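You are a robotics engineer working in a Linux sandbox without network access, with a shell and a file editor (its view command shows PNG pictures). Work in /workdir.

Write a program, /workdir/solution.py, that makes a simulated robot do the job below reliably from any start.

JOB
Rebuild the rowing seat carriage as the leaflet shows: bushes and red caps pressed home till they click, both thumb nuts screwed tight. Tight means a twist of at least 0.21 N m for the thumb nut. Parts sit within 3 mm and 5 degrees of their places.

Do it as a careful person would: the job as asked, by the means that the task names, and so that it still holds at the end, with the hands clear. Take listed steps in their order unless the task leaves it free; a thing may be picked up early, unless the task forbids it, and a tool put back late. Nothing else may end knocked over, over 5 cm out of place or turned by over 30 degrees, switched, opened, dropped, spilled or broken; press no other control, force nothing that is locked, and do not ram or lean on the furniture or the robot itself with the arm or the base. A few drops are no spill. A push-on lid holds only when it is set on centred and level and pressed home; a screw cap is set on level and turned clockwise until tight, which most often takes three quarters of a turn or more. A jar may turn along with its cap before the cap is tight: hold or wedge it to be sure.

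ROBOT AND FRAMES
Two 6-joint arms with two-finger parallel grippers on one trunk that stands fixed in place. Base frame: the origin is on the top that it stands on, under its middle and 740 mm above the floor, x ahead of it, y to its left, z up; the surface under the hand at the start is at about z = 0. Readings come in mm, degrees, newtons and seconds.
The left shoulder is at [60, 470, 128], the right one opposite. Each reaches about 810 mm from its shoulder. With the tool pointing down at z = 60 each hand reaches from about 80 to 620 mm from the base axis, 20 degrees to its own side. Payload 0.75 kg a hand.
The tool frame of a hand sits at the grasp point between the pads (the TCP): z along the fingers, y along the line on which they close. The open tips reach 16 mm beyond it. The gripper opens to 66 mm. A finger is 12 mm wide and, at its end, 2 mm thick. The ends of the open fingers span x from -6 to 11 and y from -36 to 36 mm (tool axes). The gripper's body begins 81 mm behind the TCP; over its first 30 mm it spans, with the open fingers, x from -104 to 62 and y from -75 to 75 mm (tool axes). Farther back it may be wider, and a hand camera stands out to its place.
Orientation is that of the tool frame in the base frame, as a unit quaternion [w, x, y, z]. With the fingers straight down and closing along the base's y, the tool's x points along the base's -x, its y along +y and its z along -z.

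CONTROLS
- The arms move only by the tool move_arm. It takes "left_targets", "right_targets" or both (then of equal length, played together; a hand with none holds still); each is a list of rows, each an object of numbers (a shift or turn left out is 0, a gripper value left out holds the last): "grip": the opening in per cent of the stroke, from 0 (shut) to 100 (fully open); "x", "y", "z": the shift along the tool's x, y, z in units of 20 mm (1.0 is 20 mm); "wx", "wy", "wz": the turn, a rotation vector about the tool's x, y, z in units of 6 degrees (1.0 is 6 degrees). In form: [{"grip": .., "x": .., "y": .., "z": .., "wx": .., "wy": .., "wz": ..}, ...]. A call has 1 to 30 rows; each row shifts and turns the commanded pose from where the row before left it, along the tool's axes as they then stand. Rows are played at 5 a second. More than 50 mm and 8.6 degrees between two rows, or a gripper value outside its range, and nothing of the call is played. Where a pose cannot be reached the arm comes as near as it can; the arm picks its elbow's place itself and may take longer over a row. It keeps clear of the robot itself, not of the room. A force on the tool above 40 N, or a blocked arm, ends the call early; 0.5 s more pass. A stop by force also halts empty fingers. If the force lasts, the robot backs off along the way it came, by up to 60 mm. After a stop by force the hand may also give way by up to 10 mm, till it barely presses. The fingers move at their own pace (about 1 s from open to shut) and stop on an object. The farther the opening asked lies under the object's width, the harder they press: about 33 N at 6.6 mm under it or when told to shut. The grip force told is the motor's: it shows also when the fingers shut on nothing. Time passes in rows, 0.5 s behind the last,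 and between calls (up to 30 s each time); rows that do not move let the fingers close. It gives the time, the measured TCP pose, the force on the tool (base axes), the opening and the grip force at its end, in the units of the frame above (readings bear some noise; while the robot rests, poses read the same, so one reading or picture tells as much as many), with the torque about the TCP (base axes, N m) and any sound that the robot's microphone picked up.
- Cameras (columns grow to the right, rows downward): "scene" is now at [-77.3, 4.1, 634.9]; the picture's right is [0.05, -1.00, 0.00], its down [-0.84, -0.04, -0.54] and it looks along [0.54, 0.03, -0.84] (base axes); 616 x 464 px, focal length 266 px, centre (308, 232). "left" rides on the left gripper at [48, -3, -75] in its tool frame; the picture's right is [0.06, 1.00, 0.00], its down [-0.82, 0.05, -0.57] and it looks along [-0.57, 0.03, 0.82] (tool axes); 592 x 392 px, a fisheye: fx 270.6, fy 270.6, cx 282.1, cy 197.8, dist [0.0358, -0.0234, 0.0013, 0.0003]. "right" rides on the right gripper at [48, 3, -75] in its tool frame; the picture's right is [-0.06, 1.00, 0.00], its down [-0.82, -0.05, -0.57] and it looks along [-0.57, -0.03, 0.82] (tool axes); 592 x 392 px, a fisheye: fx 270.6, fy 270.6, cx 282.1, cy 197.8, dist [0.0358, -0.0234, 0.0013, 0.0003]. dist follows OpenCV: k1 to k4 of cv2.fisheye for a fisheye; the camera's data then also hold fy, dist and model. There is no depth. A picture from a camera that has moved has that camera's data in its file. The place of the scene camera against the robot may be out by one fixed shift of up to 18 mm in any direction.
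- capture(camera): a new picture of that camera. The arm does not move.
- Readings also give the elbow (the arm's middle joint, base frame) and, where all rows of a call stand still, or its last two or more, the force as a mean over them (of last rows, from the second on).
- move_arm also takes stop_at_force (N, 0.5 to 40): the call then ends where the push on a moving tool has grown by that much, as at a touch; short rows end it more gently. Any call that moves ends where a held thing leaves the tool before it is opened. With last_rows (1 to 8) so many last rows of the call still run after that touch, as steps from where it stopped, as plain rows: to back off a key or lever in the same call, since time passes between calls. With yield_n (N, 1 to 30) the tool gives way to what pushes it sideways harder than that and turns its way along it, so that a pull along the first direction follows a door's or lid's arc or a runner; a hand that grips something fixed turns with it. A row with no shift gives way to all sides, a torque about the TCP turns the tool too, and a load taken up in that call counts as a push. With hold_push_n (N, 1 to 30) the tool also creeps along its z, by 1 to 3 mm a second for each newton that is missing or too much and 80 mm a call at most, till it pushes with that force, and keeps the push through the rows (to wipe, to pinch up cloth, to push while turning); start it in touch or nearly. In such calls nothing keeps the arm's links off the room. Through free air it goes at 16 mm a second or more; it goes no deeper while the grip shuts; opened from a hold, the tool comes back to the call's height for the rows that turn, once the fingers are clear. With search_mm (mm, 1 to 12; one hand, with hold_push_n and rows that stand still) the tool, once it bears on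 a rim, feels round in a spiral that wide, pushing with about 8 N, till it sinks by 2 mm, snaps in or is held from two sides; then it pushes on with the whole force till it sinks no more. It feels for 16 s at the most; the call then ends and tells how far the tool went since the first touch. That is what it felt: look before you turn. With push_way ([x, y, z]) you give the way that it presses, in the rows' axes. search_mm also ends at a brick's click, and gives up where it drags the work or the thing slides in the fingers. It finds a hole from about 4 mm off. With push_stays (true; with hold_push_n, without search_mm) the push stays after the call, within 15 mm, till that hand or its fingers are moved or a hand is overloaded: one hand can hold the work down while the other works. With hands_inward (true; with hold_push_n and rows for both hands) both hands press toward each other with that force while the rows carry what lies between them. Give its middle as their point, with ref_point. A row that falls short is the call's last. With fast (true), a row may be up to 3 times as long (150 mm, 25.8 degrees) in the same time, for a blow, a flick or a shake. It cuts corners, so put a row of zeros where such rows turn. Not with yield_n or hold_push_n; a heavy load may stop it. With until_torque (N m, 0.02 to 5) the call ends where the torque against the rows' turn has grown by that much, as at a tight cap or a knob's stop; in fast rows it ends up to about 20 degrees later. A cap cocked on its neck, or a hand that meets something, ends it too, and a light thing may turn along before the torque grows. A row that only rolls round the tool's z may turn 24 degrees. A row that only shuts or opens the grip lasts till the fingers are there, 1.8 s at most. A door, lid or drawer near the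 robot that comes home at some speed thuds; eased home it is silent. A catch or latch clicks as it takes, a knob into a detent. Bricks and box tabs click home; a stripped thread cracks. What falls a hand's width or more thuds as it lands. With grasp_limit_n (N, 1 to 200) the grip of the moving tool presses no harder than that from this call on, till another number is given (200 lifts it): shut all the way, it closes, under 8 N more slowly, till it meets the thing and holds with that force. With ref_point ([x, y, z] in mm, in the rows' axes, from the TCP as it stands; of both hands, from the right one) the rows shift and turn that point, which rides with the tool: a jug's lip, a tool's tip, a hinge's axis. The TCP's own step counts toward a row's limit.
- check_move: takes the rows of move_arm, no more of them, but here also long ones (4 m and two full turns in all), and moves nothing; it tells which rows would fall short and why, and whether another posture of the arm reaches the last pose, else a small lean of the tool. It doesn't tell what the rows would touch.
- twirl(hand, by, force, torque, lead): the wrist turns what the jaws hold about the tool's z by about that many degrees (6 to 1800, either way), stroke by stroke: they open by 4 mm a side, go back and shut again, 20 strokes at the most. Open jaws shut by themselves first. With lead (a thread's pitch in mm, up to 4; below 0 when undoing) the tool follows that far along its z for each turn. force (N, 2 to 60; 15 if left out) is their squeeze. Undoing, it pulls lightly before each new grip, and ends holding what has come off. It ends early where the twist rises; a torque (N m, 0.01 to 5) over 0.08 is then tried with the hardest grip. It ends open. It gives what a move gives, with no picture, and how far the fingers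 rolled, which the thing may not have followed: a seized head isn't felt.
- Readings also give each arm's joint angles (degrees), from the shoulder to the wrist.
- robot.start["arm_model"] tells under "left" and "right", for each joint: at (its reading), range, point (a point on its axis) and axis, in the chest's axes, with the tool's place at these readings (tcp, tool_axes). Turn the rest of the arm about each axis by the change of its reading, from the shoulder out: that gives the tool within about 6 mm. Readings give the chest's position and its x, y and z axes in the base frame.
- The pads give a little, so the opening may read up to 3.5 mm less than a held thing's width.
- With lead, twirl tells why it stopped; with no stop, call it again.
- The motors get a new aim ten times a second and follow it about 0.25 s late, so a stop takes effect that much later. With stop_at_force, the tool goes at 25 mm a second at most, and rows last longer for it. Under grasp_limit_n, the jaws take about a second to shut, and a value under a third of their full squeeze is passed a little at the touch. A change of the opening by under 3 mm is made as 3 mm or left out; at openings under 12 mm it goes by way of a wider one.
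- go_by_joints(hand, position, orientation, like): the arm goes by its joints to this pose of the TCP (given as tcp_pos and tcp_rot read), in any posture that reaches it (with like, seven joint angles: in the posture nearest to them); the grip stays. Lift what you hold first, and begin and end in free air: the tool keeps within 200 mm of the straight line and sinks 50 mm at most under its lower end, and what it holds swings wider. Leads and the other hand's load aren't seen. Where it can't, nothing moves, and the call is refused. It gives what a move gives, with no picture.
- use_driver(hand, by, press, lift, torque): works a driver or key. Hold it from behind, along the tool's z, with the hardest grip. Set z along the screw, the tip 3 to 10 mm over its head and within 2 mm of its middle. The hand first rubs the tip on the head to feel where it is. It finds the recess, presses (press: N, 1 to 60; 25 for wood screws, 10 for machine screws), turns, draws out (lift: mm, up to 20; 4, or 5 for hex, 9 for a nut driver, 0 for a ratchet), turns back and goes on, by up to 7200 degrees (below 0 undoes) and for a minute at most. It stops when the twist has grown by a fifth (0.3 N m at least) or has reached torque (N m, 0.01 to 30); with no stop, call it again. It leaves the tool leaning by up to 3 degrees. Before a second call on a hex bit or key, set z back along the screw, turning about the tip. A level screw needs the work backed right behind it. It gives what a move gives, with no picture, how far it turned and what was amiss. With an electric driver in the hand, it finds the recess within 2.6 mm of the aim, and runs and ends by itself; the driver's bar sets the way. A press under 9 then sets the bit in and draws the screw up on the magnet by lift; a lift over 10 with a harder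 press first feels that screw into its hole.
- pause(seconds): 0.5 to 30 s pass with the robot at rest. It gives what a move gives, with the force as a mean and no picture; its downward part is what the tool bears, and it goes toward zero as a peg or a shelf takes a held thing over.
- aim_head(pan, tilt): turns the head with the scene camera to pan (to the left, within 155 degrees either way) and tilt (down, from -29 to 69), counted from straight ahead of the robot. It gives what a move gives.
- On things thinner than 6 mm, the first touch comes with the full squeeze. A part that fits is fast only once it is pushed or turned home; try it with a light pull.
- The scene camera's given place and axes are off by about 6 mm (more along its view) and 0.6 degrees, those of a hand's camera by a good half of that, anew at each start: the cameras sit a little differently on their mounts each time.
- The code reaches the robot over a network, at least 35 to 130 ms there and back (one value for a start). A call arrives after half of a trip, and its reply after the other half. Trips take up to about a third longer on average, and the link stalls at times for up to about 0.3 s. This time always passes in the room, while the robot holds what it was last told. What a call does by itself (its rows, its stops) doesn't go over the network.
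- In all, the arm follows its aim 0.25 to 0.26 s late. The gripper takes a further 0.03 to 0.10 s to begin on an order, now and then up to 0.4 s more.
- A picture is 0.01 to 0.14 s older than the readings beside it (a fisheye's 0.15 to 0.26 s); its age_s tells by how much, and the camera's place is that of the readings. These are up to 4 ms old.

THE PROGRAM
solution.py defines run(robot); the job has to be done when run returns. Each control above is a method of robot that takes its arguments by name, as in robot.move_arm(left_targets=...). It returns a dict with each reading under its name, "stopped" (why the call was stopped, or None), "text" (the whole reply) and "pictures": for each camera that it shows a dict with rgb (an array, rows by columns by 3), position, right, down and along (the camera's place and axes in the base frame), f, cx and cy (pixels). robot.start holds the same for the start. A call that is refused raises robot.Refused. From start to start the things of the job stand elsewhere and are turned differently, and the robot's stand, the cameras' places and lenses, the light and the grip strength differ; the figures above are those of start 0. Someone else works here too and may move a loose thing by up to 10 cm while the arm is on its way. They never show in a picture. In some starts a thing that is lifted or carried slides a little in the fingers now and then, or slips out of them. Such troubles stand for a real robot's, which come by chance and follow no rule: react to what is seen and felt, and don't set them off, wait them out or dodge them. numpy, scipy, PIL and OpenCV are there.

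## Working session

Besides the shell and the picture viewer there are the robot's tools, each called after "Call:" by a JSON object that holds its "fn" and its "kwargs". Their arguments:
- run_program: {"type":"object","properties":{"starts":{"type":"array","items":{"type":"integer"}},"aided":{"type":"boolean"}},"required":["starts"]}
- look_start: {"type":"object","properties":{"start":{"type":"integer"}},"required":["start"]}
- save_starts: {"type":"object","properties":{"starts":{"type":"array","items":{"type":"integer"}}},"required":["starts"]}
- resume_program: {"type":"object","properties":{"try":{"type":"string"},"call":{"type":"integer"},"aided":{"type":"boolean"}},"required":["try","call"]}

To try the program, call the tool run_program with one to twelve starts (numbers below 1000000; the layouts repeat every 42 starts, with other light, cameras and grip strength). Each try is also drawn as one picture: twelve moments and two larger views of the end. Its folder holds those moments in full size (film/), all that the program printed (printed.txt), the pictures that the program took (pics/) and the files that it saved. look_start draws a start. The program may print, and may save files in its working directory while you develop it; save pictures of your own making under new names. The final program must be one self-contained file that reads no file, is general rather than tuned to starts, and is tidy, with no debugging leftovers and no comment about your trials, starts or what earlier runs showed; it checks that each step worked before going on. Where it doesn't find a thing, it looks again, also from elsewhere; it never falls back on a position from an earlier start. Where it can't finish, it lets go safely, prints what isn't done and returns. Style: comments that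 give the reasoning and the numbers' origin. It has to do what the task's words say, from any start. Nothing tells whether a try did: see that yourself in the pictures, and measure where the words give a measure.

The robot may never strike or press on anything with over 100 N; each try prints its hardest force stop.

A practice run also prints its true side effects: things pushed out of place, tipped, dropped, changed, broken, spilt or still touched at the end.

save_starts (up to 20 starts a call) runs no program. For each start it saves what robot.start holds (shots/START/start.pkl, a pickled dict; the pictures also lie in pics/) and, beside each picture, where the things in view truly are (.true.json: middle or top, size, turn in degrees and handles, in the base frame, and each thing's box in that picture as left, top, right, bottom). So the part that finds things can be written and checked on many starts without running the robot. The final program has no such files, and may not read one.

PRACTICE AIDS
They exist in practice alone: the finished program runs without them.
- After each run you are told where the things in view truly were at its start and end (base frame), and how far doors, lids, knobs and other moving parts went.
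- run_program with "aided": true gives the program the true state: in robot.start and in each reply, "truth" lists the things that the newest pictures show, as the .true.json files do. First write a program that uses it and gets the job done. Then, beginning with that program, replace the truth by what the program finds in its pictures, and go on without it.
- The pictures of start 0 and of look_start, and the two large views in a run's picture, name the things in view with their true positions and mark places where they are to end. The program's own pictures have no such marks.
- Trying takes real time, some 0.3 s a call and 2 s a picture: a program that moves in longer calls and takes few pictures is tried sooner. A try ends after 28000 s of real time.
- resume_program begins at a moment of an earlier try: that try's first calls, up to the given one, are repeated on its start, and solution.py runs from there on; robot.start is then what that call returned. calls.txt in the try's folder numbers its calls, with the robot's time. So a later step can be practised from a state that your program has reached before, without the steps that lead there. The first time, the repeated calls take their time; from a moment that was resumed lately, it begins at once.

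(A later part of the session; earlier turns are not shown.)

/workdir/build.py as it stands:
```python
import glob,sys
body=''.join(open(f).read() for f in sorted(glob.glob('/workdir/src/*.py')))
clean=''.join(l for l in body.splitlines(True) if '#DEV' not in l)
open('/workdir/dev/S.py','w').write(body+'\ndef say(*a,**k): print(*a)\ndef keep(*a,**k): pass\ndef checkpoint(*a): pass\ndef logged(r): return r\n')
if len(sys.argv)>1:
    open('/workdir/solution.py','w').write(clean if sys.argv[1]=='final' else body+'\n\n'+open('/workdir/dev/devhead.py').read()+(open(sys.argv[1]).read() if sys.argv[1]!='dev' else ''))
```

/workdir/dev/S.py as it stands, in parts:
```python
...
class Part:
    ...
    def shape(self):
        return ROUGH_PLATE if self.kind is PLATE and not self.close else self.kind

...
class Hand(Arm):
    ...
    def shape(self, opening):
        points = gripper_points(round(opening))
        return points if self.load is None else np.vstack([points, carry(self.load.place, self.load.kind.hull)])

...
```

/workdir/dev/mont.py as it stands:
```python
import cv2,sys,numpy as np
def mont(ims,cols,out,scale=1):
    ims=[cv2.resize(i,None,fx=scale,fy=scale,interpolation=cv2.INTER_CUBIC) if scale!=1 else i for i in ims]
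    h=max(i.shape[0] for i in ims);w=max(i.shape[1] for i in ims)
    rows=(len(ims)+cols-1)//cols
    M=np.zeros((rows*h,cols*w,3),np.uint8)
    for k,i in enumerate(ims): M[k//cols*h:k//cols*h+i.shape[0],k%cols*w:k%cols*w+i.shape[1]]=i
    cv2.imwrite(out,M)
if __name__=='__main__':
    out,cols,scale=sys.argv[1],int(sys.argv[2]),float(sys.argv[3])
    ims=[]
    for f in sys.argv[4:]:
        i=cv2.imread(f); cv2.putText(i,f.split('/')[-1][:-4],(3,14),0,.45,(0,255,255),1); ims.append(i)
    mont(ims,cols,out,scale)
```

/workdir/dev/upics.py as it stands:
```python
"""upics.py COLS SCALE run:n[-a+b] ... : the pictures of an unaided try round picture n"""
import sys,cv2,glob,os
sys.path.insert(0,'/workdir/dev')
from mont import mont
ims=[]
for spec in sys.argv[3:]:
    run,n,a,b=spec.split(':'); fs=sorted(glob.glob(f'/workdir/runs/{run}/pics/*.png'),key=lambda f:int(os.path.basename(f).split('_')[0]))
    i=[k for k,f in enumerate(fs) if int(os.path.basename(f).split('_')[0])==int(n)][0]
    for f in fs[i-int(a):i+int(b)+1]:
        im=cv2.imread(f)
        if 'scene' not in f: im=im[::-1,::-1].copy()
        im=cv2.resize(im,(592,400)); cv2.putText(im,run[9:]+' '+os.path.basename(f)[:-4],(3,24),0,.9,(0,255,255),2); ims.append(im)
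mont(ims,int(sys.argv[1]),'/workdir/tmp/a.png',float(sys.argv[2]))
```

View /workdir/tmp/b.png

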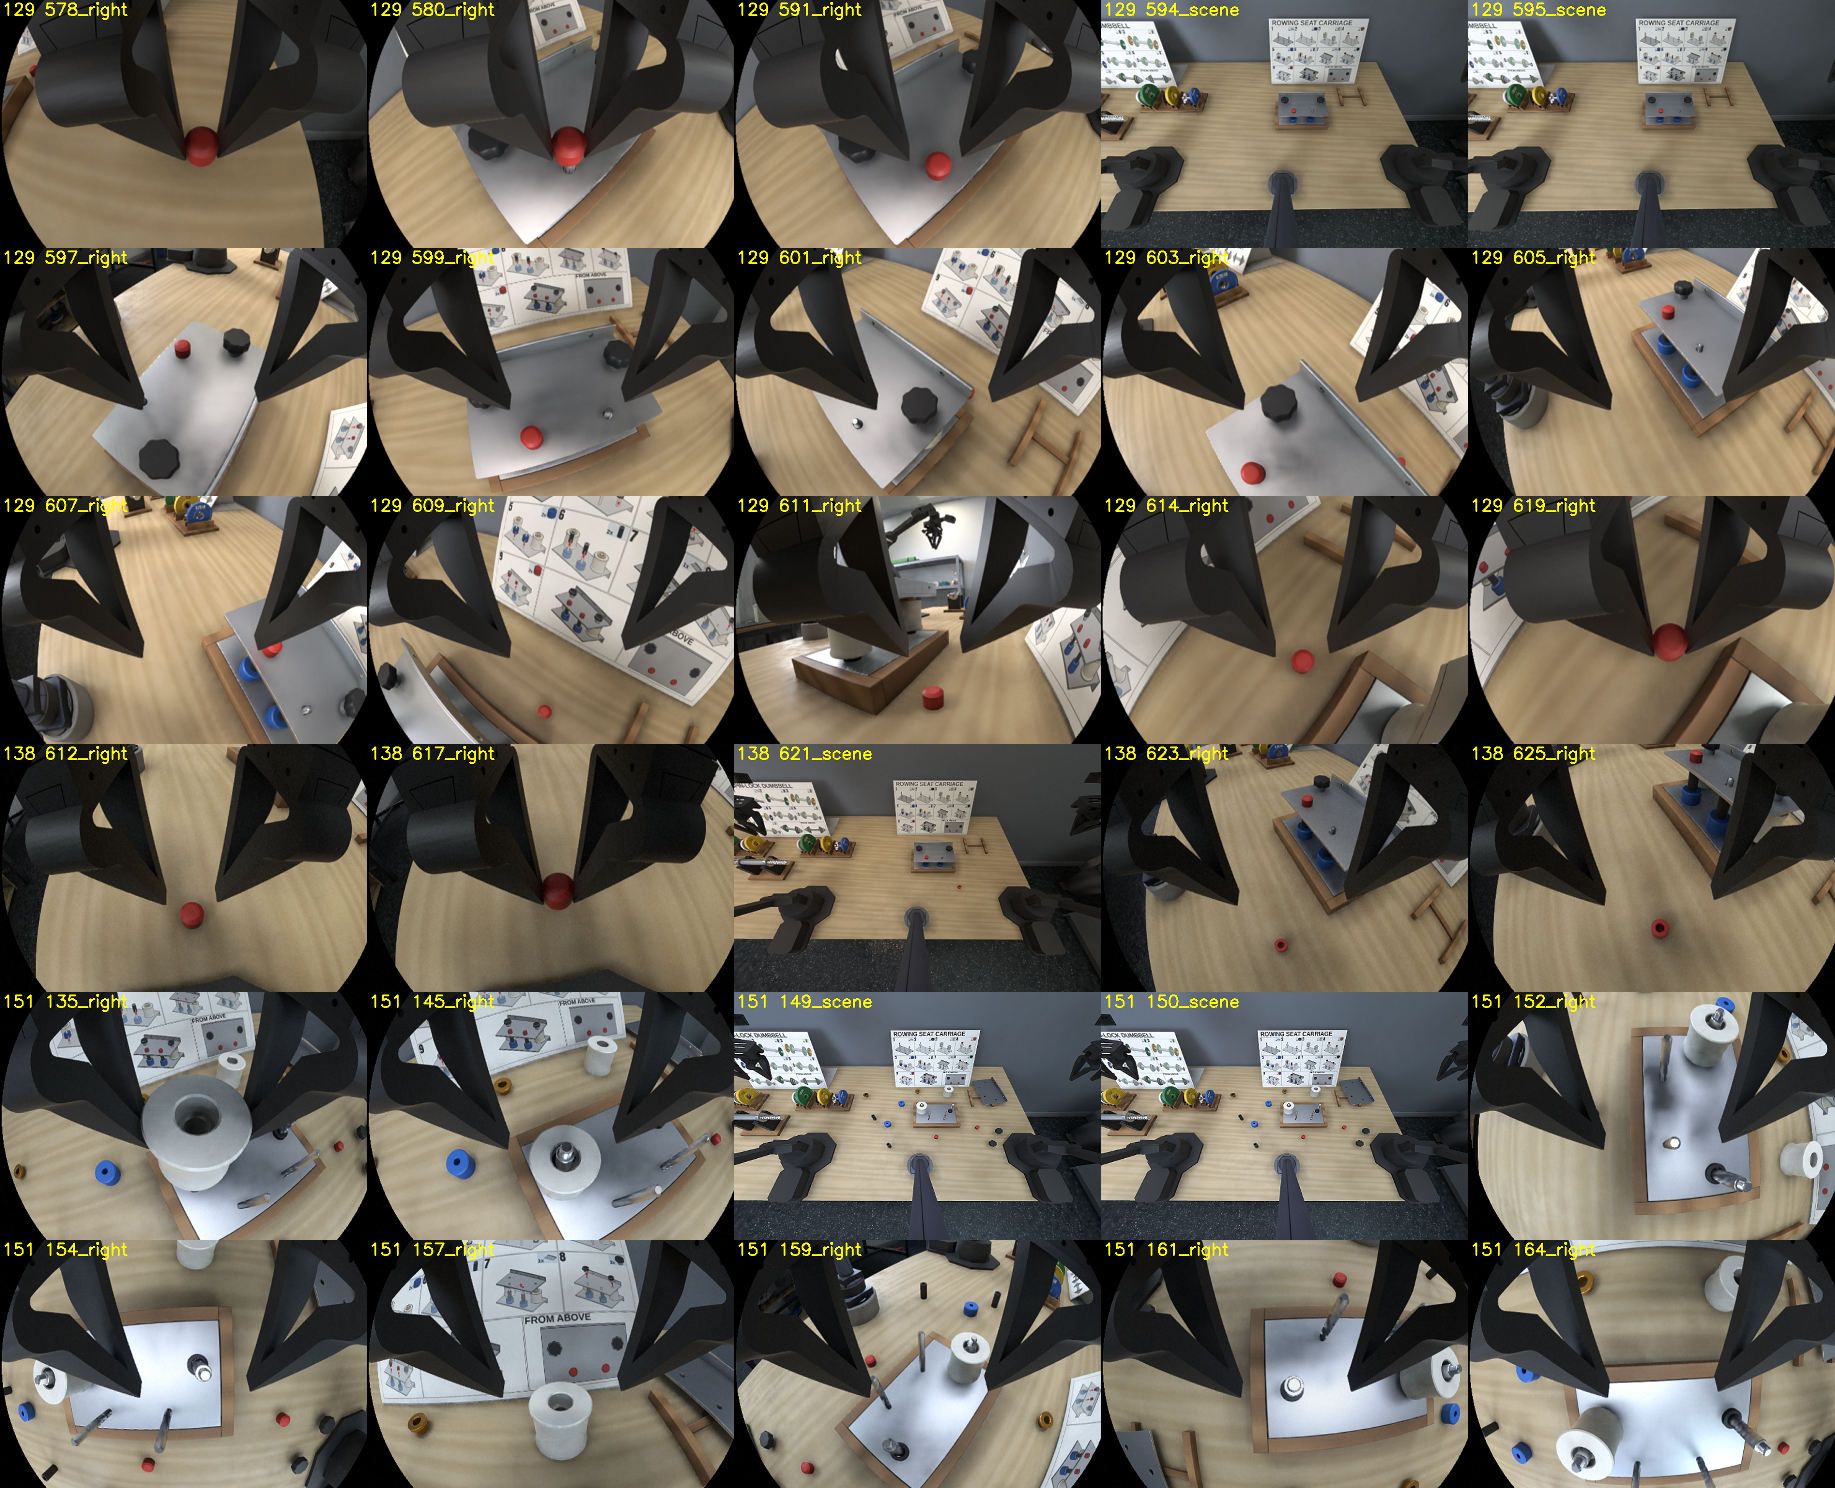

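```bash
cd /workdir; python3 dev/upics.py 5 0.5 035_start151:164:0:9; cp tmp/a.png tmp/b.png; python3 - <<'E'
import cv2,glob,sys,os
sys.path.insert(0,'dev')
from mont import mont
ims=[]
for d in sorted(glob.glob('runs/035_*')):
    im=cv2.imread(d+'/film.png'); im=im[520:,:].copy() if False else im
    ims.append(im)
cv2.imwrite('tmp/c.png',ims[3])
E
```

```text
(no output)
```

View /workdir/tmp/b.png

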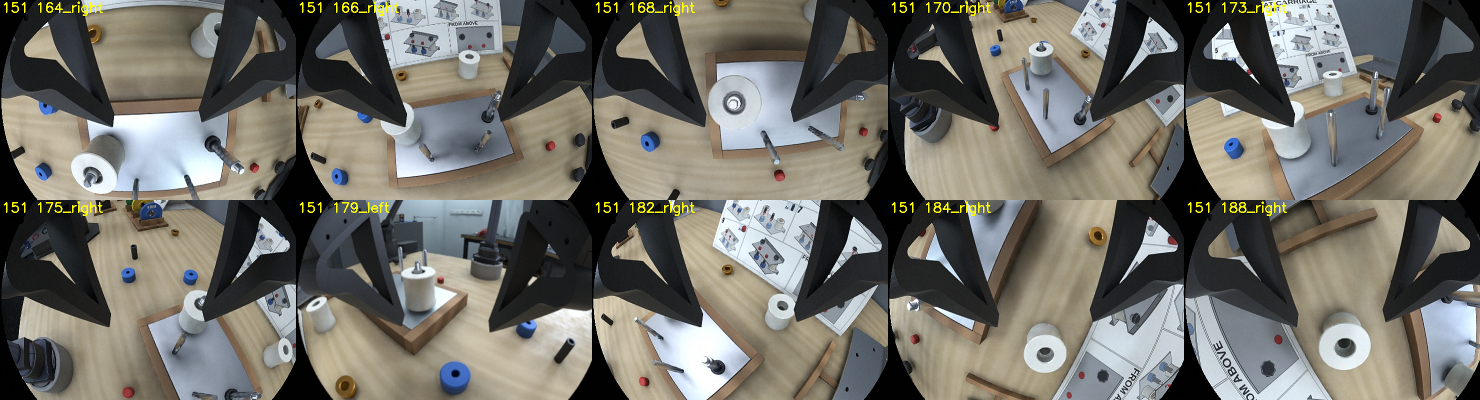

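View /workdir/runs/035_start138/film.png

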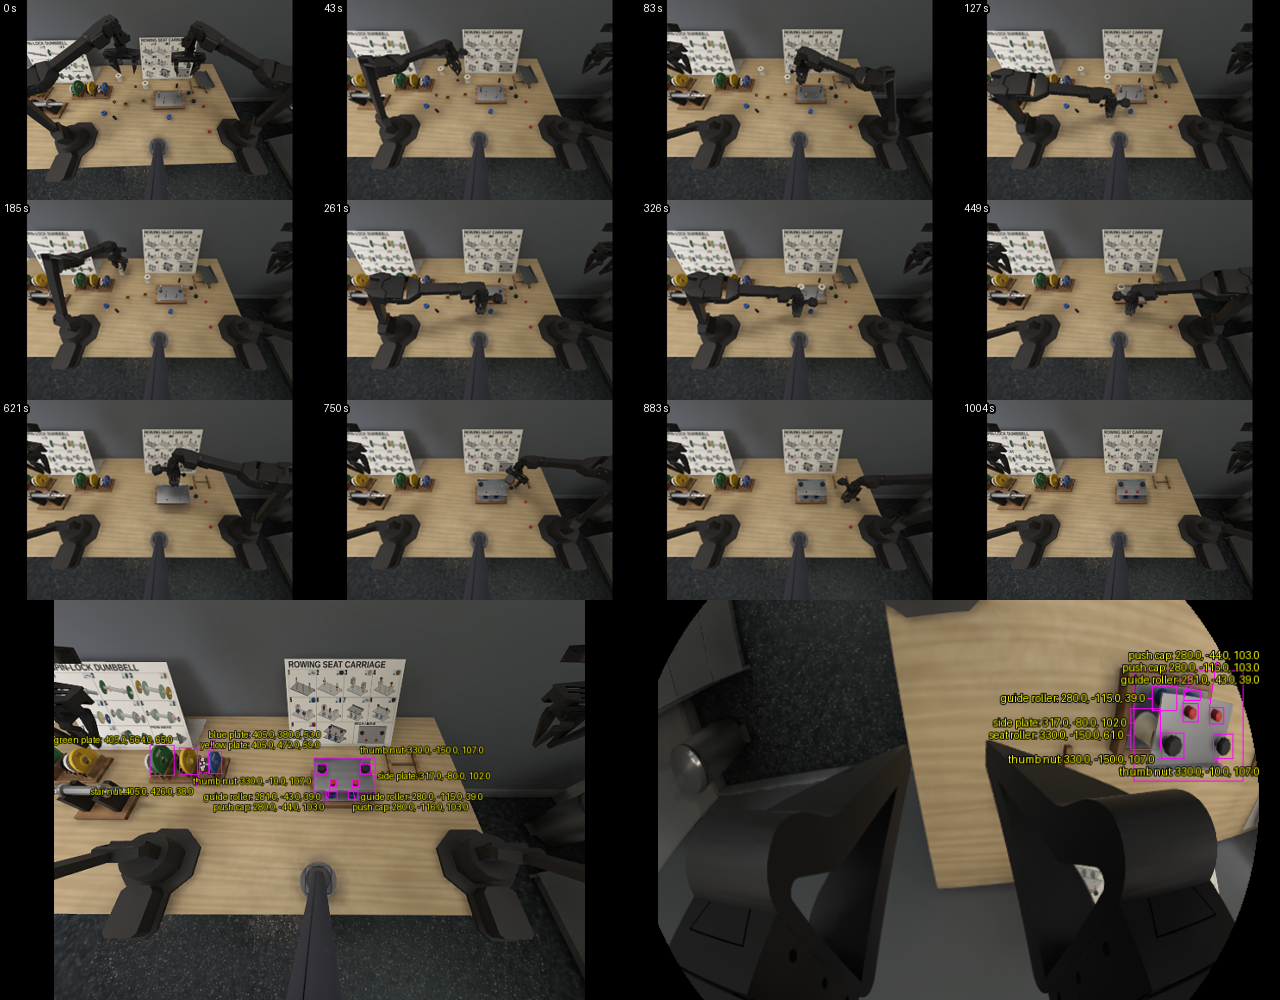

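```bash
cd /workdir; python3 - <<'E'
import cv2,glob,sys
sys.path.insert(0,'dev')
from mont import mont
ims=[]
for d in sorted(glob.glob('runs/035_*')):
    im=cv2.imread(sorted(glob.glob(d+'/film/*.png'))[-1]); h,w=im.shape[:2]
    im=cv2.resize(im[int(.18*h):int(.8*h),int(.15*w):int(.9*w)],(462,288)); cv2.putText(im,d[9:],(3,20),0,.7,(0,255,255),2); ims.append(im)
mont(ims,4,'tmp/a.png')
E
```

```text
(no output)
```

View /workdir/tmp/a.png

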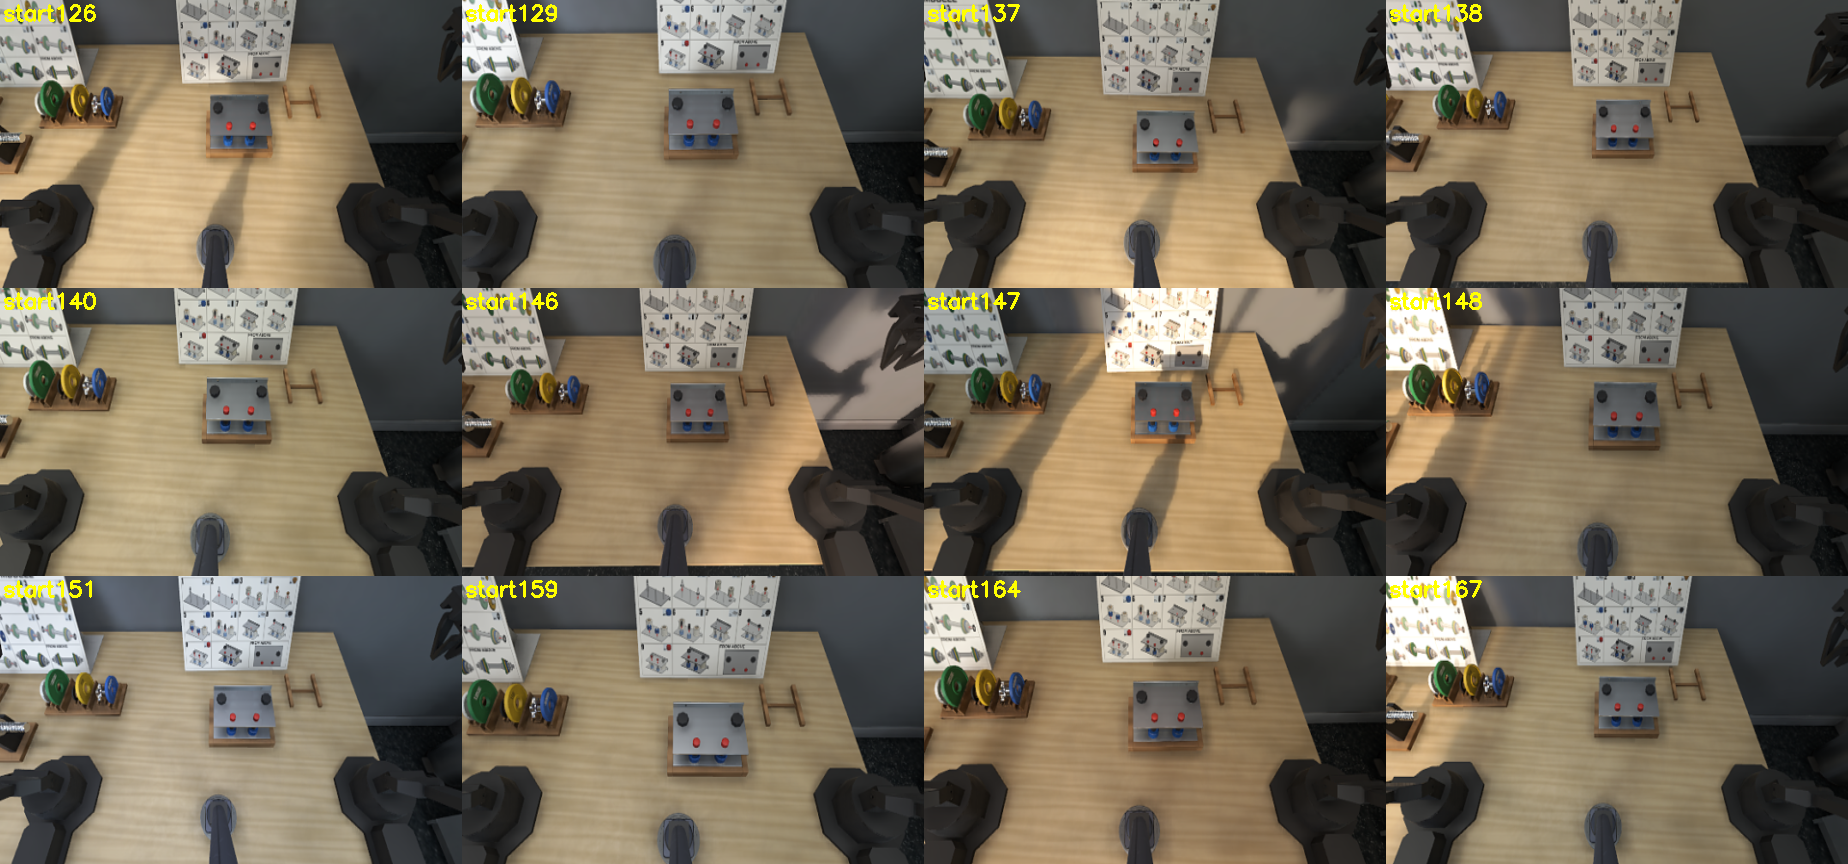

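```bash
cd /workdir; cp -r src src_run035
python3 build.py dev; python3 -m py_compile solution.py
```

```text
(no output)
```

Call:
{"fn": "run_program", "kwargs": {"starts": [151,175,176,181,183,185,187,191,192,194,195,196], "aided": true}}

```text
start 151: the program ran to its end; ended at 1244 s after 701 calls; force stops 0; side effects: none; picture: runs/036_start151/film.png
truly, at the start (base frame, mm): side plate middle [435.0, -380.0, 25.0], turned -170.0 degrees; spacer ring middle [357.0, 258.0, 4.0], turned -154.0 degrees; seat roller middle [422.0, -156.0, 25.0], turned 44.0 degrees; guide roller middle [342.0, 93.0, 11.0], turned 98.0 degrees; spacer sleeve middle [244.0, 220.0, 20.0], turned 24.0 degrees; spacer ring middle [365.0, -59.0, 4.0], turned -77.0 degrees; seat roller middle [282.0, 278.0, 25.0], turned 63.0 degrees; guide roller middle [210.0, 152.0, 11.0], turned 125.0 degrees; spacer sleeve middle [92.0, 131.0, 20.0], turned -65.0 degrees; bronze bush middle [406.0, 291.0, 8.0], turned 174.0 degrees; thumb nut middle [104.0, -317.0, 13.0], turned -173.0 degrees; push cap middle [140.0, -76.0, 8.0], turned -177.0 degrees; bronze bush middle [436.0, 9.0, 8.0], turned -118.0 degrees; thumb nut middle [170.0, -363.0, 13.0], turned -34.0 degrees; push cap middle [194.0, -273.0, 8.0], turned 0.0 degrees; carriage frame middle [267.0, -80.0, 55.0], turned -90.0 degrees
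truly, at the end (base frame, mm): side plate middle [268.0, -80.0, 102.0], turned -90.0 degrees; seat roller middle [281.0, -150.0, 61.0], turned -167.0 degrees; guide roller middle [230.0, -116.0, 39.0], turned -30.0 degrees; spacer sleeve middle [230.0, -116.0, 70.0], turned -40.0 degrees; seat roller middle [281.0, -10.0, 61.0], turned -75.0 degrees; guide roller middle [231.0, -44.0, 39.0], turned 24.0 degrees; bronze bush middle [281.0, -10.0, 82.0], turned -51.0 degrees; thumb nut middle [280.0, -150.0, 107.0], turned -75.0 degrees; push cap middle [230.0, -116.0, 103.0], turned 78.0 degrees; thumb nut middle [280.0, -10.0, 107.0], turned 177.0 degrees; push cap middle [230.0, -44.0, 103.0], turned -90.0 degrees; yellow plate middle [355.0, 472.0, 59.0], turned 93.0 degrees; green plate middle [355.0, 564.0, 65.0], turned -98.0 degrees; blue plate middle [355.0, 380.0, 53.0], turned 90.0 degrees; star nut middle [355.0, 426.0, 38.0], turned 0.0 degrees; rubber washer middle [355.0, 518.0, 36.0], turned 90.0 degrees

start 175: the program ran to its end; ended at 1053 s after 643 calls; force stops 0; side effects: none; picture: runs/036_start175/film.png
truly, at the start (base frame, mm): side plate middle [290.0, -448.0, 19.0], turned -57.0 degrees; spacer ring middle [375.0, 254.0, 4.0], turned -118.0 degrees; seat roller middle [221.0, 356.0, 25.0], turned -64.0 degrees; guide roller middle [98.0, 198.0, 11.0], turned -73.0 degrees; spacer sleeve middle [189.0, 252.0, 20.0], turned -159.0 degrees; spacer ring middle [195.0, -35.0, 4.0], turned 0.0 degrees; seat roller middle [448.0, -6.0, 25.0], turned -12.0 degrees; guide roller middle [618.0, 270.0, 11.0], turned -99.0 degrees; spacer sleeve middle [383.0, 99.0, 20.0], turned 140.0 degrees; bronze bush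 middle [397.0, 183.0, 8.0], turned 61.0 degrees; thumb nut middle [213.0, -138.0, 13.0], turned -22.0 degrees; push cap middle [241.0, -491.0, 8.0], turned -105.0 degrees; bronze bush middle [263.0, 205.0, 8.0], turned 30.0 degrees; thumb nut middle [119.0, -39.0, 13.0], turned 124.0 degrees; push cap middle [176.0, -302.0, 8.0], turned -108.0 degrees; carriage frame middle [317.0, -80.0, 55.0], turned -90.0 degrees
truly, at the end (base frame, mm): side plate middle [318.0, -80.0, 102.0], turned -90.0 degrees; spacer ring middle [330.0, -150.0, 32.0], turned -129.0 degrees; guide roller middle [281.0, -44.0, 39.0], turned -110.0 degrees; spacer sleeve middle [280.0, -44.0, 70.0], turned 75.0 degrees; seat roller middle [330.0, -150.0, 61.0], turned 60.0 degrees; guide roller middle [280.0, -116.0, 39.0], turned 149.0 degrees; spacer sleeve middle [280.0, -116.0, 70.0], turned 99.0 degrees; bronze bush middle [330.0, -150.0, 82.0], turned 48.0 degrees; thumb nut middle [330.0, -150.0, 107.0], turned 149.0 degrees; push cap middle [280.0, -116.0, 103.0], turned -44.0 degrees; thumb nut middle [330.0, -10.0, 107.0], turned -45.0 degrees; push cap middle [280.0, -44.0, 103.0], turned 164.0 degrees; yellow plate middle [405.0, 472.0, 59.0], turned 93.0 degrees; green plate middle [405.0, 564.0, 65.0], turned -97.0 degrees; blue plate middle [405.0, 380.0, 53.0], turned 91.0 degrees; star nut middle [405.0, 426.0, 38.0], turned 0.0 degrees

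start 176: the program ran to its end; ended at 878 s after 523 calls; force stops 0; side effects: none; picture: runs/036_start176/film.png
truly, at the start (base frame, mm): side plate middle [491.0, -429.0, 20.0], turned 23.0 degrees; spacer ring middle [352.0, 226.0, 4.0], turned 110.0 degrees; seat roller middle [474.0, -97.0, 25.0], turned 7.0 degrees; guide roller middle [393.0, 157.0, 11.0], turned -64.0 degrees; spacer sleeve middle [322.0, 39.0, 20.0], turned -17.0 degrees; spacer ring middle [466.0, 70.0, 4.0], turned 65.0 degrees; seat roller middle [103.0, 107.0, 25.0], turned 121.0 degrees; guide roller middle [421.0, 262.0, 11.0], turned 144.0 degrees; spacer sleeve middle [426.0, -42.0, 20.0], turned 111.0 degrees; bronze bush middle [329.0, 88.0, 8.0], turned -101.0 degrees; thumb nut middle [457.0, -166.0, 13.0], turned 147.0 degrees; push cap middle [199.0, -234.0, 8.0], turned -157.0 degrees; bronze bush middle [620.0, 215.0, 8.0], turned 19.0 degrees; thumb nut middle [336.0, -268.0, 13.0], turned 168.0 degrees; push cap middle [366.0, -422.0, 8.0], turned -16.0 degrees; carriage frame middle [317.0, -80.0, 55.0], turned -90.0 degrees
truly, at the end (base frame, mm): side plate middle [316.0, -80.0, 102.0], turned -90.0 degrees; seat roller middle [330.0, -151.0, 61.0], turned -21.0 degrees; guide roller middle [280.0, -44.0, 39.0], turned -143.0 degrees; spacer sleeve middle [280.0, -116.0, 70.0], turned 114.0 degrees; seat roller middle [330.0, -10.0, 61.0], turned 94.0 degrees; guide roller middle [280.0, -116.0, 39.0], turned -6.0 degrees; thumb nut middle [330.0, -150.0, 107.0], turned -81.0 degrees; push cap middle [280.0, -44.0, 103.0], turned 99.0 degrees; thumb nut middle [330.0, -10.0, 107.0], turned 44.0 degrees; push cap middle [280.0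, -116.0, 103.0], turned 15.0 degrees; yellow plate middle [405.0, 472.0, 59.0], turned 93.0 degrees; green plate middle [405.0, 564.0, 65.0], turned -98.0 degrees; blue plate middle [405.0, 380.0, 53.0], turned 90.0 degrees; star nut middle [405.0, 426.0, 38.0], turned 0.0 degrees; rubber washer middle [405.0, 518.0, 36.0], turned 90.0 degrees; dumbbell bar middle [255.0, 730.0, 92.0], turned -90.0 degrees

start 181: the program ran to its end; ended at 896 s after 509 calls; force stops 0; side effects: none; picture: runs/036_start181/film.png
truly, at the start (base frame, mm): side plate middle [377.0, -300.0, 24.0], turned -16.0 degrees; spacer ring middle [373.0, 80.0, 4.0], turned -90.0 degrees; seat roller middle [391.0, 207.0, 25.0], turned 169.0 degrees; guide roller middle [183.0, 84.0, 11.0], turned -28.0 degrees; spacer sleeve middle [291.0, 273.0, 20.0], turned 18.0 degrees; spacer ring middle [467.0, -74.0, 4.0], turned 81.0 degrees; seat roller middle [86.0, 166.0, 25.0], turned -147.0 degrees; guide roller middle [196.0, -9.0, 11.0], turned 124.0 degrees; spacer sleeve middle [369.0, 129.0, 20.0], turned 168.0 degrees; bronze bush middle [478.0, 220.0, 8.0], turned 4.0 degrees; thumb nut middle [188.0, -204.0, 13.0], turned -82.0 degrees; push cap middle [306.0, -350.0, 8.0], turned 126.0 degrees; bronze bush middle [195.0, -127.0, 8.0], turned -16.0 degrees; thumb nut middle [173.0, -347.0, 13.0], turned -171.0 degrees; push cap middle [139.0, -240.0, 8.0], turned -168.0 degrees; carriage frame middle [317.0, -80.0, 55.0], turned -90.0 degrees
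truly, at the end (base frame, mm): side plate middle [316.0, -79.0, 102.0], turned -90.0 degrees; spacer ring middle [329.0, -150.0, 32.0], turned -116.0 degrees; seat roller middle [330.0, -150.0, 61.0], turned 132.0 degrees; guide roller middle [280.0, -115.0, 39.0], turned -118.0 degrees; spacer sleeve middle [280.0, -44.0, 70.0], turned -92.0 degrees; guide roller middle [280.0, -43.0, 39.0], turned 64.0 degrees; spacer sleeve middle [280.0, -115.0, 70.0], turned 125.0 degrees; bronze bush middle [330.0, -150.0, 82.0], turned -48.0 degrees; thumb nut middle [330.0, -150.0, 107.0], turned 16.0 degrees; push cap middle [280.0, -116.0, 103.0], turned 157.0 degrees; thumb nut middle [330.0, -10.0, 107.0], turned 46.0 degrees; push cap middle [280.0, -44.0, 103.0], turned 86.0 degrees; yellow plate middle [405.0, 472.0, 59.0], turned 93.0 degrees; green plate middle [405.0, 564.0, 65.0], turned -97.0 degrees; blue plate middle [405.0, 380.0, 53.0], turned 91.0 degrees; star nut middle [405.0, 426.0, 38.0], turned 0.0 degrees

start 183: the program ran to its end; ended at 982 s after 582 calls; force stops 0; side effects: none; picture: runs/036_start183/film.png
truly, at the start (base frame, mm): side plate middle [447.0, -487.0, 20.0], turned 30.0 degrees; spacer ring middle [448.0, 144.0, 4.0], turned 105.0 degrees; seat roller middle [296.0, 46.0, 25.0], turned 65.0 degrees; guide roller middle [417.0, 192.0, 11.0], turned 96.0 degrees; spacer sleeve middle [152.0, 181.0, 20.0], turned -145.0 degrees; spacer ring middle [342.0, 219.0, 4.0], turned 73.0 degrees; seat roller middle [315.0, -300.0, 25.0], turned -162.0 degrees; guide roller middle [53.0, 114.0, 11.0], turned 101.0 degrees; spacer sleeve middle [165.0, 131.0, 20.0], turned -83.0 degrees; bronze bush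 middle [313.0, 156.0, 8.0], turned 25.0 degrees; thumb nut middle [151.0, -114.0, 13.0], turned -99.0 degrees; push cap middle [267.0, -406.0, 8.0], turned 23.0 degrees; bronze bush middle [438.0, -14.0, 8.0], turned -120.0 degrees; thumb nut middle [144.0, -371.0, 13.0], turned -60.0 degrees; push cap middle [208.0, -451.0, 8.0], turned -84.0 degrees; carriage frame middle [317.0, -130.0, 55.0], turned -90.0 degrees
truly, at the end (base frame, mm): side plate middle [317.0, -131.0, 102.0], turned -90.0 degrees; seat roller middle [330.0, -200.0, 61.0], turned 95.0 degrees; guide roller middle [280.0, -94.0, 39.0], turned 14.0 degrees; spacer sleeve middle [280.0, -94.0, 70.0], turned 124.0 degrees; guide roller middle [280.0, -166.0, 39.0], turned -3.0 degrees; spacer sleeve middle [280.0, -166.0, 70.0], turned -101.0 degrees; thumb nut middle [330.0, -60.0, 107.0], turned 88.0 degrees; push cap middle [280.0, -94.0, 103.0], turned -42.0 degrees; bronze bush middle [330.0, -200.0, 82.0], turned -95.0 degrees; thumb nut middle [330.0, -200.0, 107.0], turned 59.0 degrees; push cap middle [280.0, -166.0, 103.0], turned -40.0 degrees; dumbbell bar middle [255.0, 680.0, 92.0], turned -90.0 degrees; green plate middle [405.0, 514.0, 65.0], turned -98.0 degrees; yellow plate middle [405.0, 422.0, 59.0], turned 93.0 degrees; rubber washer middle [405.0, 468.0, 36.0], turned 90.0 degrees; white plate middle [405.0, 560.0, 48.0], turned -90.0 degrees

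start 185: the program ran to its end; ended at 1013 s after 622 calls; force stops 0; side effects: none; picture: runs/036_start185/film.png
truly, at the start (base frame, mm): side plate middle [433.0, -354.0, 25.0], turned 95.0 degrees; spacer ring middle [432.0, 118.0, 4.0], turned -160.0 degrees; seat roller middle [309.0, 192.0, 25.0], turned -83.0 degrees; guide roller middle [156.0, 303.0, 11.0], turned 155.0 degrees; spacer sleeve middle [352.0, 71.0, 20.0], turned -85.0 degrees; spacer ring middle [289.0, 64.0, 4.0], turned -115.0 degrees; seat roller middle [224.0, 126.0, 25.0], turned 153.0 degrees; guide roller middle [182.0, 8.0, 11.0], turned 180.0 degrees; spacer sleeve middle [380.0, 265.0, 20.0], turned -51.0 degrees; bronze bush middle [529.0, 194.0, 8.0], turned -122.0 degrees; thumb nut middle [140.0, -85.0, 13.0], turned -103.0 degrees; push cap middle [493.0, -179.0, 8.0], turned 163.0 degrees; bronze bush middle [485.0, 86.0, 8.0], turned -127.0 degrees; thumb nut middle [239.0, -242.0, 13.0], turned 162.0 degrees; push cap middle [258.0, -377.0, 8.0], turned 37.0 degrees; carriage frame middle [317.0, -80.0, 55.0], turned -90.0 degrees
truly, at the end (base frame, mm): side plate middle [316.0, -80.0, 102.0], turned -90.0 degrees; seat roller middle [330.0, -150.0, 61.0], turned -5.0 degrees; guide roller middle [280.0, -116.0, 39.0], turned 65.0 degrees; spacer sleeve middle [280.0, -116.0, 70.0], turned -135.0 degrees; seat roller middle [330.0, -10.0, 61.0], turned 21.0 degrees; guide roller middle [280.0, -44.0, 39.0], turned 120.0 degrees; spacer sleeve middle [280.0, -43.0, 70.0], turned 160.0 degrees; thumb nut middle [330.0, -150.0, 107.0], turned -73.0 degrees; push cap middle [280.0, -116.0, 103.0], turned 76.0 degrees; bronze bush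 middle [330.0, -10.0, 82.0], turned 76.0 degrees; thumb nut middle [330.0, -10.0, 107.0], turned 46.0 degrees; push cap middle [280.0, -44.0, 103.0], turned -24.0 degrees; yellow plate middle [405.0, 472.0, 59.0], turned 93.0 degrees; green plate middle [405.0, 564.0, 65.0], turned -98.0 degrees; blue plate middle [405.0, 380.0, 53.0], turned 90.0 degrees; star nut middle [405.0, 426.0, 38.0], turned 0.0 degrees

start 187: the program ran to its end; ended at 941 s after 571 calls; force stops 0; side effects: none; picture: runs/036_start187/film.png
truly, at the start (base frame, mm): side plate middle [396.0, -281.0, 26.0], turned 20.0 degrees; spacer ring middle [295.0, 309.0, 4.0], turned 55.0 degrees; seat roller middle [125.0, 289.0, 25.0], turned -15.0 degrees; guide roller middle [182.0, 88.0, 11.0], turned 64.0 degrees; spacer sleeve middle [457.0, -71.0, 20.0], turned 79.0 degrees; spacer ring middle [283.0, 136.0, 4.0], turned -70.0 degrees; seat roller middle [473.0, 256.0, 25.0], turned -153.0 degrees; guide roller middle [422.0, 133.0, 11.0], turned -130.0 degrees; spacer sleeve middle [480.0, 198.0, 20.0], turned 133.0 degrees; bronze bush middle [299.0, 236.0, 8.0], turned -86.0 degrees; thumb nut middle [215.0, -369.0, 13.0], turned -14.0 degrees; push cap middle [324.0, -299.0, 8.0], turned 166.0 degrees; bronze bush middle [471.0, -132.0, 8.0], turned 63.0 degrees; thumb nut middle [133.0, -154.0, 13.0], turned -35.0 degrees; push cap middle [350.0, -397.0, 8.0], turned 15.0 degrees; carriage frame middle [317.0, -80.0, 55.0], turned -90.0 degrees
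truly, at the end (base frame, mm): side plate middle [316.0, -80.0, 102.0], turned -90.0 degrees; spacer ring middle [329.0, -150.0, 32.0], turned 34.0 degrees; seat roller middle [330.0, -150.0, 61.0], turned 20.0 degrees; guide roller middle [279.0, -44.0, 39.0], turned -13.0 degrees; spacer sleeve middle [279.0, -44.0, 70.0], turned -13.0 degrees; seat roller middle [330.0, -10.0, 61.0], turned 88.0 degrees; guide roller middle [279.0, -116.0, 39.0], turned 122.0 degrees; spacer sleeve middle [279.0, -116.0, 70.0], turned 76.0 degrees; bronze bush middle [330.0, -150.0, 82.0], turned -90.0 degrees; thumb nut middle [330.0, -10.0, 107.0], turned -134.0 degrees; push cap middle [280.0, -116.0, 103.0], turned -179.0 degrees; thumb nut middle [330.0, -150.0, 107.0], turned 3.0 degrees; push cap middle [280.0, -44.0, 103.0], turned -46.0 degrees; yellow plate middle [405.0, 472.0, 59.0], turned 93.0 degrees; green plate middle [405.0, 564.0, 65.0], turned -97.0 degrees; blue plate middle [405.0, 380.0, 53.0], turned 91.0 degrees

start 191: the program ran to its end; ended at 1003 s after 600 calls; force stops 0; side effects: none; picture: runs/036_start191/film.png
truly, at the start (base frame, mm): side plate middle [332.0, -416.0, 22.0], turned -39.0 degrees; spacer ring middle [195.0, 81.0, 4.0], turned -156.0 degrees; seat roller middle [195.0, 202.0, 25.0], turned -77.0 degrees; guide roller middle [365.0, 191.0, 11.0], turned 20.0 degrees; spacer sleeve middle [133.0, -9.0, 20.0], turned -147.0 degrees; spacer ring middle [139.0, 151.0, 4.0], turned -172.0 degrees; seat roller middle [348.0, 90.0, 25.0], turned -107.0 degrees; guide roller middle [217.0, 288.0, 11.0], turned -102.0 degrees; spacer sleeve middle [332.0, 280.0, 20.0], turned 156.0 degrees; bronze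 bush middle [363.0, -77.0, 8.0], turned 106.0 degrees; thumb nut middle [82.0, -33.0, 13.0], turned -66.0 degrees; push cap middle [92.0, -307.0, 8.0], turned -169.0 degrees; bronze bush middle [252.0, 145.0, 8.0], turned -90.0 degrees; thumb nut middle [35.0, -241.0, 13.0], turned 145.0 degrees; push cap middle [102.0, -222.0, 8.0], turned 4.0 degrees; carriage frame middle [217.0, -80.0, 55.0], turned -90.0 degrees
truly, at the end (base frame, mm): side plate middle [217.0, -80.0, 102.0], turned -90.0 degrees; seat roller middle [230.0, -11.0, 61.0], turned 149.0 degrees; guide roller middle [180.0, -117.0, 39.0], turned -1.0 degrees; seat roller middle [230.0, -150.0, 61.0], turned -133.0 degrees; guide roller middle [180.0, -45.0, 39.0], turned 156.0 degrees; spacer sleeve middle [181.0, -44.0, 70.0], turned -171.0 degrees; thumb nut middle [230.0, -150.0, 107.0], turned -136.0 degrees; push cap middle [180.0, -116.0, 103.0], turned -155.0 degrees; thumb nut middle [230.0, -10.0, 107.0], turned -42.0 degrees; push cap middle [180.0, -44.0, 103.0], turned -116.0 degrees; yellow plate middle [305.0, 472.0, 59.0], turned 93.0 degrees; green plate middle [305.0, 564.0, 65.0], turned -97.0 degrees; blue plate middle [305.0, 380.0, 53.0], turned 91.0 degrees; star nut middle [305.0, 426.0, 38.0], turned 0.0 degrees; rubber washer middle [305.0, 518.0, 36.0], turned 90.0 degrees; white plate middle [305.0, 610.0, 48.0], turned -90.0 degrees

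start 192: the program ran to its end; ended at 879 s after 540 calls; force stops 0; side effects: none; picture: runs/036_start192/film.png
truly, at the start (base frame, mm): side plate middle [329.0, -381.0, 19.0], turned -111.0 degrees; spacer ring middle [529.0, 263.0, 4.0], turned -128.0 degrees; seat roller middle [165.0, 60.0, 25.0], turned -36.0 degrees; guide roller middle [145.0, -43.0, 11.0], turned 165.0 degrees; spacer sleeve middle [208.0, -78.0, 20.0], turned 60.0 degrees; spacer ring middle [347.0, 244.0, 4.0], turned -7.0 degrees; seat roller middle [454.0, -181.0, 25.0], turned -4.0 degrees; guide roller middle [509.0, 194.0, 11.0], turned 132.0 degrees; spacer sleeve middle [322.0, 165.0, 20.0], turned 14.0 degrees; bronze bush middle [378.0, 190.0, 8.0], turned -147.0 degrees; thumb nut middle [105.0, -322.0, 13.0], turned -157.0 degrees; push cap middle [271.0, -303.0, 8.0], turned -36.0 degrees; bronze bush middle [163.0, 155.0, 8.0], turned -49.0 degrees; thumb nut middle [464.0, -55.0, 13.0], turned -130.0 degrees; push cap middle [224.0, -274.0, 8.0], turned -19.0 degrees; carriage frame middle [317.0, -80.0, 55.0], turned -90.0 degrees
truly, at the end (base frame, mm): side plate middle [317.0, -81.0, 102.0], turned -90.0 degrees; seat roller middle [330.0, -151.0, 61.0], turned -22.0 degrees; guide roller middle [280.0, -44.0, 39.0], turned 106.0 degrees; guide roller middle [279.0, -116.0, 39.0], turned -16.0 degrees; spacer sleeve middle [280.0, -116.0, 70.0], turned -28.0 degrees; thumb nut middle [330.0, -10.0, 107.0], turned 46.0 degrees; push cap middle [280.0, -44.0, 103.0], turned -111.0 degrees; bronze bush middle [330.0, -151.0, 82.0], turned -23.0 degrees; thumb nut middle [330.0, -150.0, 107.0], turned -30.0 degrees; push cap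 middle [280.0, -116.0, 103.0], turned -18.0 degrees; yellow plate middle [405.0, 472.0, 59.0], turned 93.0 degrees; green plate middle [405.0, 564.0, 65.0], turned -98.0 degrees; blue plate middle [405.0, 380.0, 53.0], turned 90.0 degrees; star nut middle [405.0, 426.0, 38.0], turned 0.0 degrees; rubber washer middle [405.0, 518.0, 36.0], turned 90.0 degrees; dumbbell bar middle [255.0, 730.0, 92.0], turned -90.0 degrees

start 194: the program ran to its end; ended at 926 s after 536 calls; force stops 0; side effects: none; picture: runs/036_start194/film.png
truly, at the start (base frame, mm): side plate middle [469.0, -370.0, 24.0], turned 5.0 degrees; spacer ring middle [222.0, 283.0, 4.0], turned 143.0 degrees; seat roller middle [380.0, 277.0, 25.0], turned -38.0 degrees; guide roller middle [285.0, 393.0, 11.0], turned -161.0 degrees; spacer sleeve middle [144.0, -24.0, 20.0], turned 68.0 degrees; spacer ring middle [162.0, 161.0, 4.0], turned -98.0 degrees; seat roller middle [355.0, 88.0, 25.0], turned 137.0 degrees; guide roller middle [303.0, 203.0, 11.0], turned 78.0 degrees; spacer sleeve middle [237.0, 66.0, 20.0], turned 101.0 degrees; bronze bush middle [110.0, 139.0, 8.0], turned -137.0 degrees; thumb nut middle [219.0, -381.0, 13.0], turned -155.0 degrees; push cap middle [88.0, -209.0, 8.0], turned -149.0 degrees; bronze bush middle [276.0, -237.0, 8.0], turned 114.0 degrees; thumb nut middle [161.0, -188.0, 13.0], turned 40.0 degrees; push cap middle [271.0, -365.0, 8.0], turned -43.0 degrees; carriage frame middle [317.0, -80.0, 55.0], turned -90.0 degrees
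truly, at the end (base frame, mm): side plate middle [316.0, -81.0, 102.0], turned -90.0 degrees; seat roller middle [330.0, -150.0, 61.0], turned -39.0 degrees; guide roller middle [280.0, -117.0, 39.0], turned 156.0 degrees; spacer sleeve middle [279.0, -117.0, 70.0], turned 35.0 degrees; seat roller middle [330.0, -10.0, 61.0], turned -155.0 degrees; guide roller middle [279.0, -45.0, 39.0], turned -26.0 degrees; spacer sleeve middle [279.0, -45.0, 70.0], turned 11.0 degrees; thumb nut middle [330.0, -10.0, 107.0], turned -109.0 degrees; push cap middle [280.0, -45.0, 103.0], turned 87.0 degrees; thumb nut middle [330.0, -150.0, 107.0], turned 150.0 degrees; push cap middle [280.0, -116.0, 103.0], turned -13.0 degrees; yellow plate middle [405.0, 472.0, 59.0], turned 93.0 degrees; green plate middle [405.0, 564.0, 65.0], turned -97.0 degrees; blue plate middle [405.0, 380.0, 53.0], turned 91.0 degrees; star nut middle [405.0, 426.0, 38.0], turned 0.0 degrees; rubber washer middle [405.0, 518.0, 36.0], turned 90.0 degrees

start 195: the program ran to its end; ended at 1286 s after 761 calls; force stops 0; side effects: none; picture: runs/036_start195/film.png
truly, at the start (base frame, mm): side plate middle [444.0, -386.0, 25.0], turned 97.0 degrees; spacer ring middle [485.0, 100.0, 4.0], turned -159.0 degrees; seat roller middle [107.0, 251.0, 25.0], turned -102.0 degrees; guide roller middle [232.0, 178.0, 11.0], turned -132.0 degrees; spacer sleeve middle [505.0, 247.0, 20.0], turned -129.0 degrees; spacer ring middle [429.0, 102.0, 4.0], turned -65.0 degrees; seat roller middle [334.0, 113.0, 25.0], turned 105.0 degrees; guide roller middle [275.0, 306.0, 11.0], turned 15.0 degrees; spacer sleeve middle [433.0, 37.0, 20.0], turned -19.0 degrees; bronze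 bush middle [487.0, -75.0, 8.0], turned -77.0 degrees; thumb nut middle [193.0, -363.0, 13.0], turned 37.0 degrees; push cap middle [284.0, -255.0, 8.0], turned -53.0 degrees; bronze bush middle [485.0, -165.0, 8.0], turned -133.0 degrees; thumb nut middle [202.0, -290.0, 13.0], turned 63.0 degrees; push cap middle [252.0, -342.0, 8.0], turned 83.0 degrees; carriage frame middle [317.0, -80.0, 55.0], turned -90.0 degrees
truly, at the end (base frame, mm): side plate middle [316.0, -79.0, 102.0], turned -90.0 degrees; seat roller middle [329.0, -150.0, 61.0], turned -53.0 degrees; guide roller middle [280.0, -44.0, 39.0], turned 137.0 degrees; spacer sleeve middle [280.0, -44.0, 70.0], turned 47.0 degrees; seat roller middle [329.0, -10.0, 61.0], turned -10.0 degrees; guide roller middle [279.0, -116.0, 39.0], turned -128.0 degrees; spacer sleeve middle [279.0, -116.0, 70.0], turned -90.0 degrees; thumb nut middle [330.0, -150.0, 107.0], turned -163.0 degrees; push cap middle [280.0, -116.0, 103.0], turned 40.0 degrees; thumb nut middle [330.0, -10.0, 107.0], turned -136.0 degrees; push cap middle [280.0, -44.0, 103.0], turned 9.0 degrees; yellow plate middle [405.0, 472.0, 59.0], turned 93.0 degrees; green plate middle [405.0, 564.0, 65.0], turned -98.0 degrees; blue plate middle [405.0, 380.0, 53.0], turned 90.0 degrees; star nut middle [405.0, 426.0, 38.0], turned 0.0 degrees; rubber washer middle [405.0, 518.0, 36.0], turned 90.0 degrees

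start 196: the program ran to its end; ended at 985 s after 573 calls; force stops 0; side effects: none; picture: runs/036_start196/film.png
truly, at the start (base frame, mm): side plate middle [442.0, -330.0, 25.0], turned -88.0 degrees; spacer ring middle [585.0, 254.0, 4.0], turned -13.0 degrees; seat roller middle [335.0, 109.0, 25.0], turned -138.0 degrees; guide roller middle [437.0, 47.0, 11.0], turned -97.0 degrees; spacer sleeve middle [487.0, -40.0, 20.0], turned 127.0 degrees; spacer ring middle [181.0, 73.0, 4.0], turned -6.0 degrees; seat roller middle [400.0, 222.0, 25.0], turned 35.0 degrees; guide roller middle [204.0, 198.0, 11.0], turned -20.0 degrees; spacer sleeve middle [492.0, 151.0, 20.0], turned -180.0 degrees; bronze bush middle [473.0, -161.0, 8.0], turned 101.0 degrees; thumb nut middle [431.0, -109.0, 13.0], turned -129.0 degrees; push cap middle [272.0, -370.0, 8.0], turned 84.0 degrees; bronze bush middle [537.0, -326.0, 8.0], turned -172.0 degrees; thumb nut middle [174.0, -294.0, 13.0], turned 8.0 degrees; push cap middle [152.0, -149.0, 8.0], turned -94.0 degrees; carriage frame middle [317.0, -80.0, 55.0], turned -90.0 degrees
truly, at the end (base frame, mm): side plate middle [317.0, -81.0, 102.0], turned -90.0 degrees; spacer ring middle [330.0, -150.0, 32.0], turned -35.0 degrees; seat roller middle [330.0, -150.0, 61.0], turned -124.0 degrees; guide roller middle [280.0, -116.0, 39.0], turned 131.0 degrees; seat roller middle [330.0, -10.0, 61.0], turned -151.0 degrees; guide roller middle [280.0, -44.0, 39.0], turned -76.0 degrees; spacer sleeve middle [280.0, -44.0, 70.0], turned 7.0 degrees; thumb nut middle [330.0, -150.0, 107.0], turned -123.0 degrees; push cap middle [280.0, -116.0, 103.0], turned 114.0 degrees; bronze bush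 middle [330.0, -150.0, 82.0], turned 110.0 degrees; thumb nut middle [330.0, -10.0, 107.0], turned -152.0 degrees; push cap middle [280.0, -44.0, 103.0], turned 144.0 degrees; yellow plate middle [405.0, 472.0, 59.0], turned 93.0 degrees; green plate middle [405.0, 564.0, 65.0], turned -97.0 degrees; blue plate middle [405.0, 380.0, 53.0], turned 91.0 degrees; star nut middle [405.0, 426.0, 38.0], turned 0.0 degrees
```

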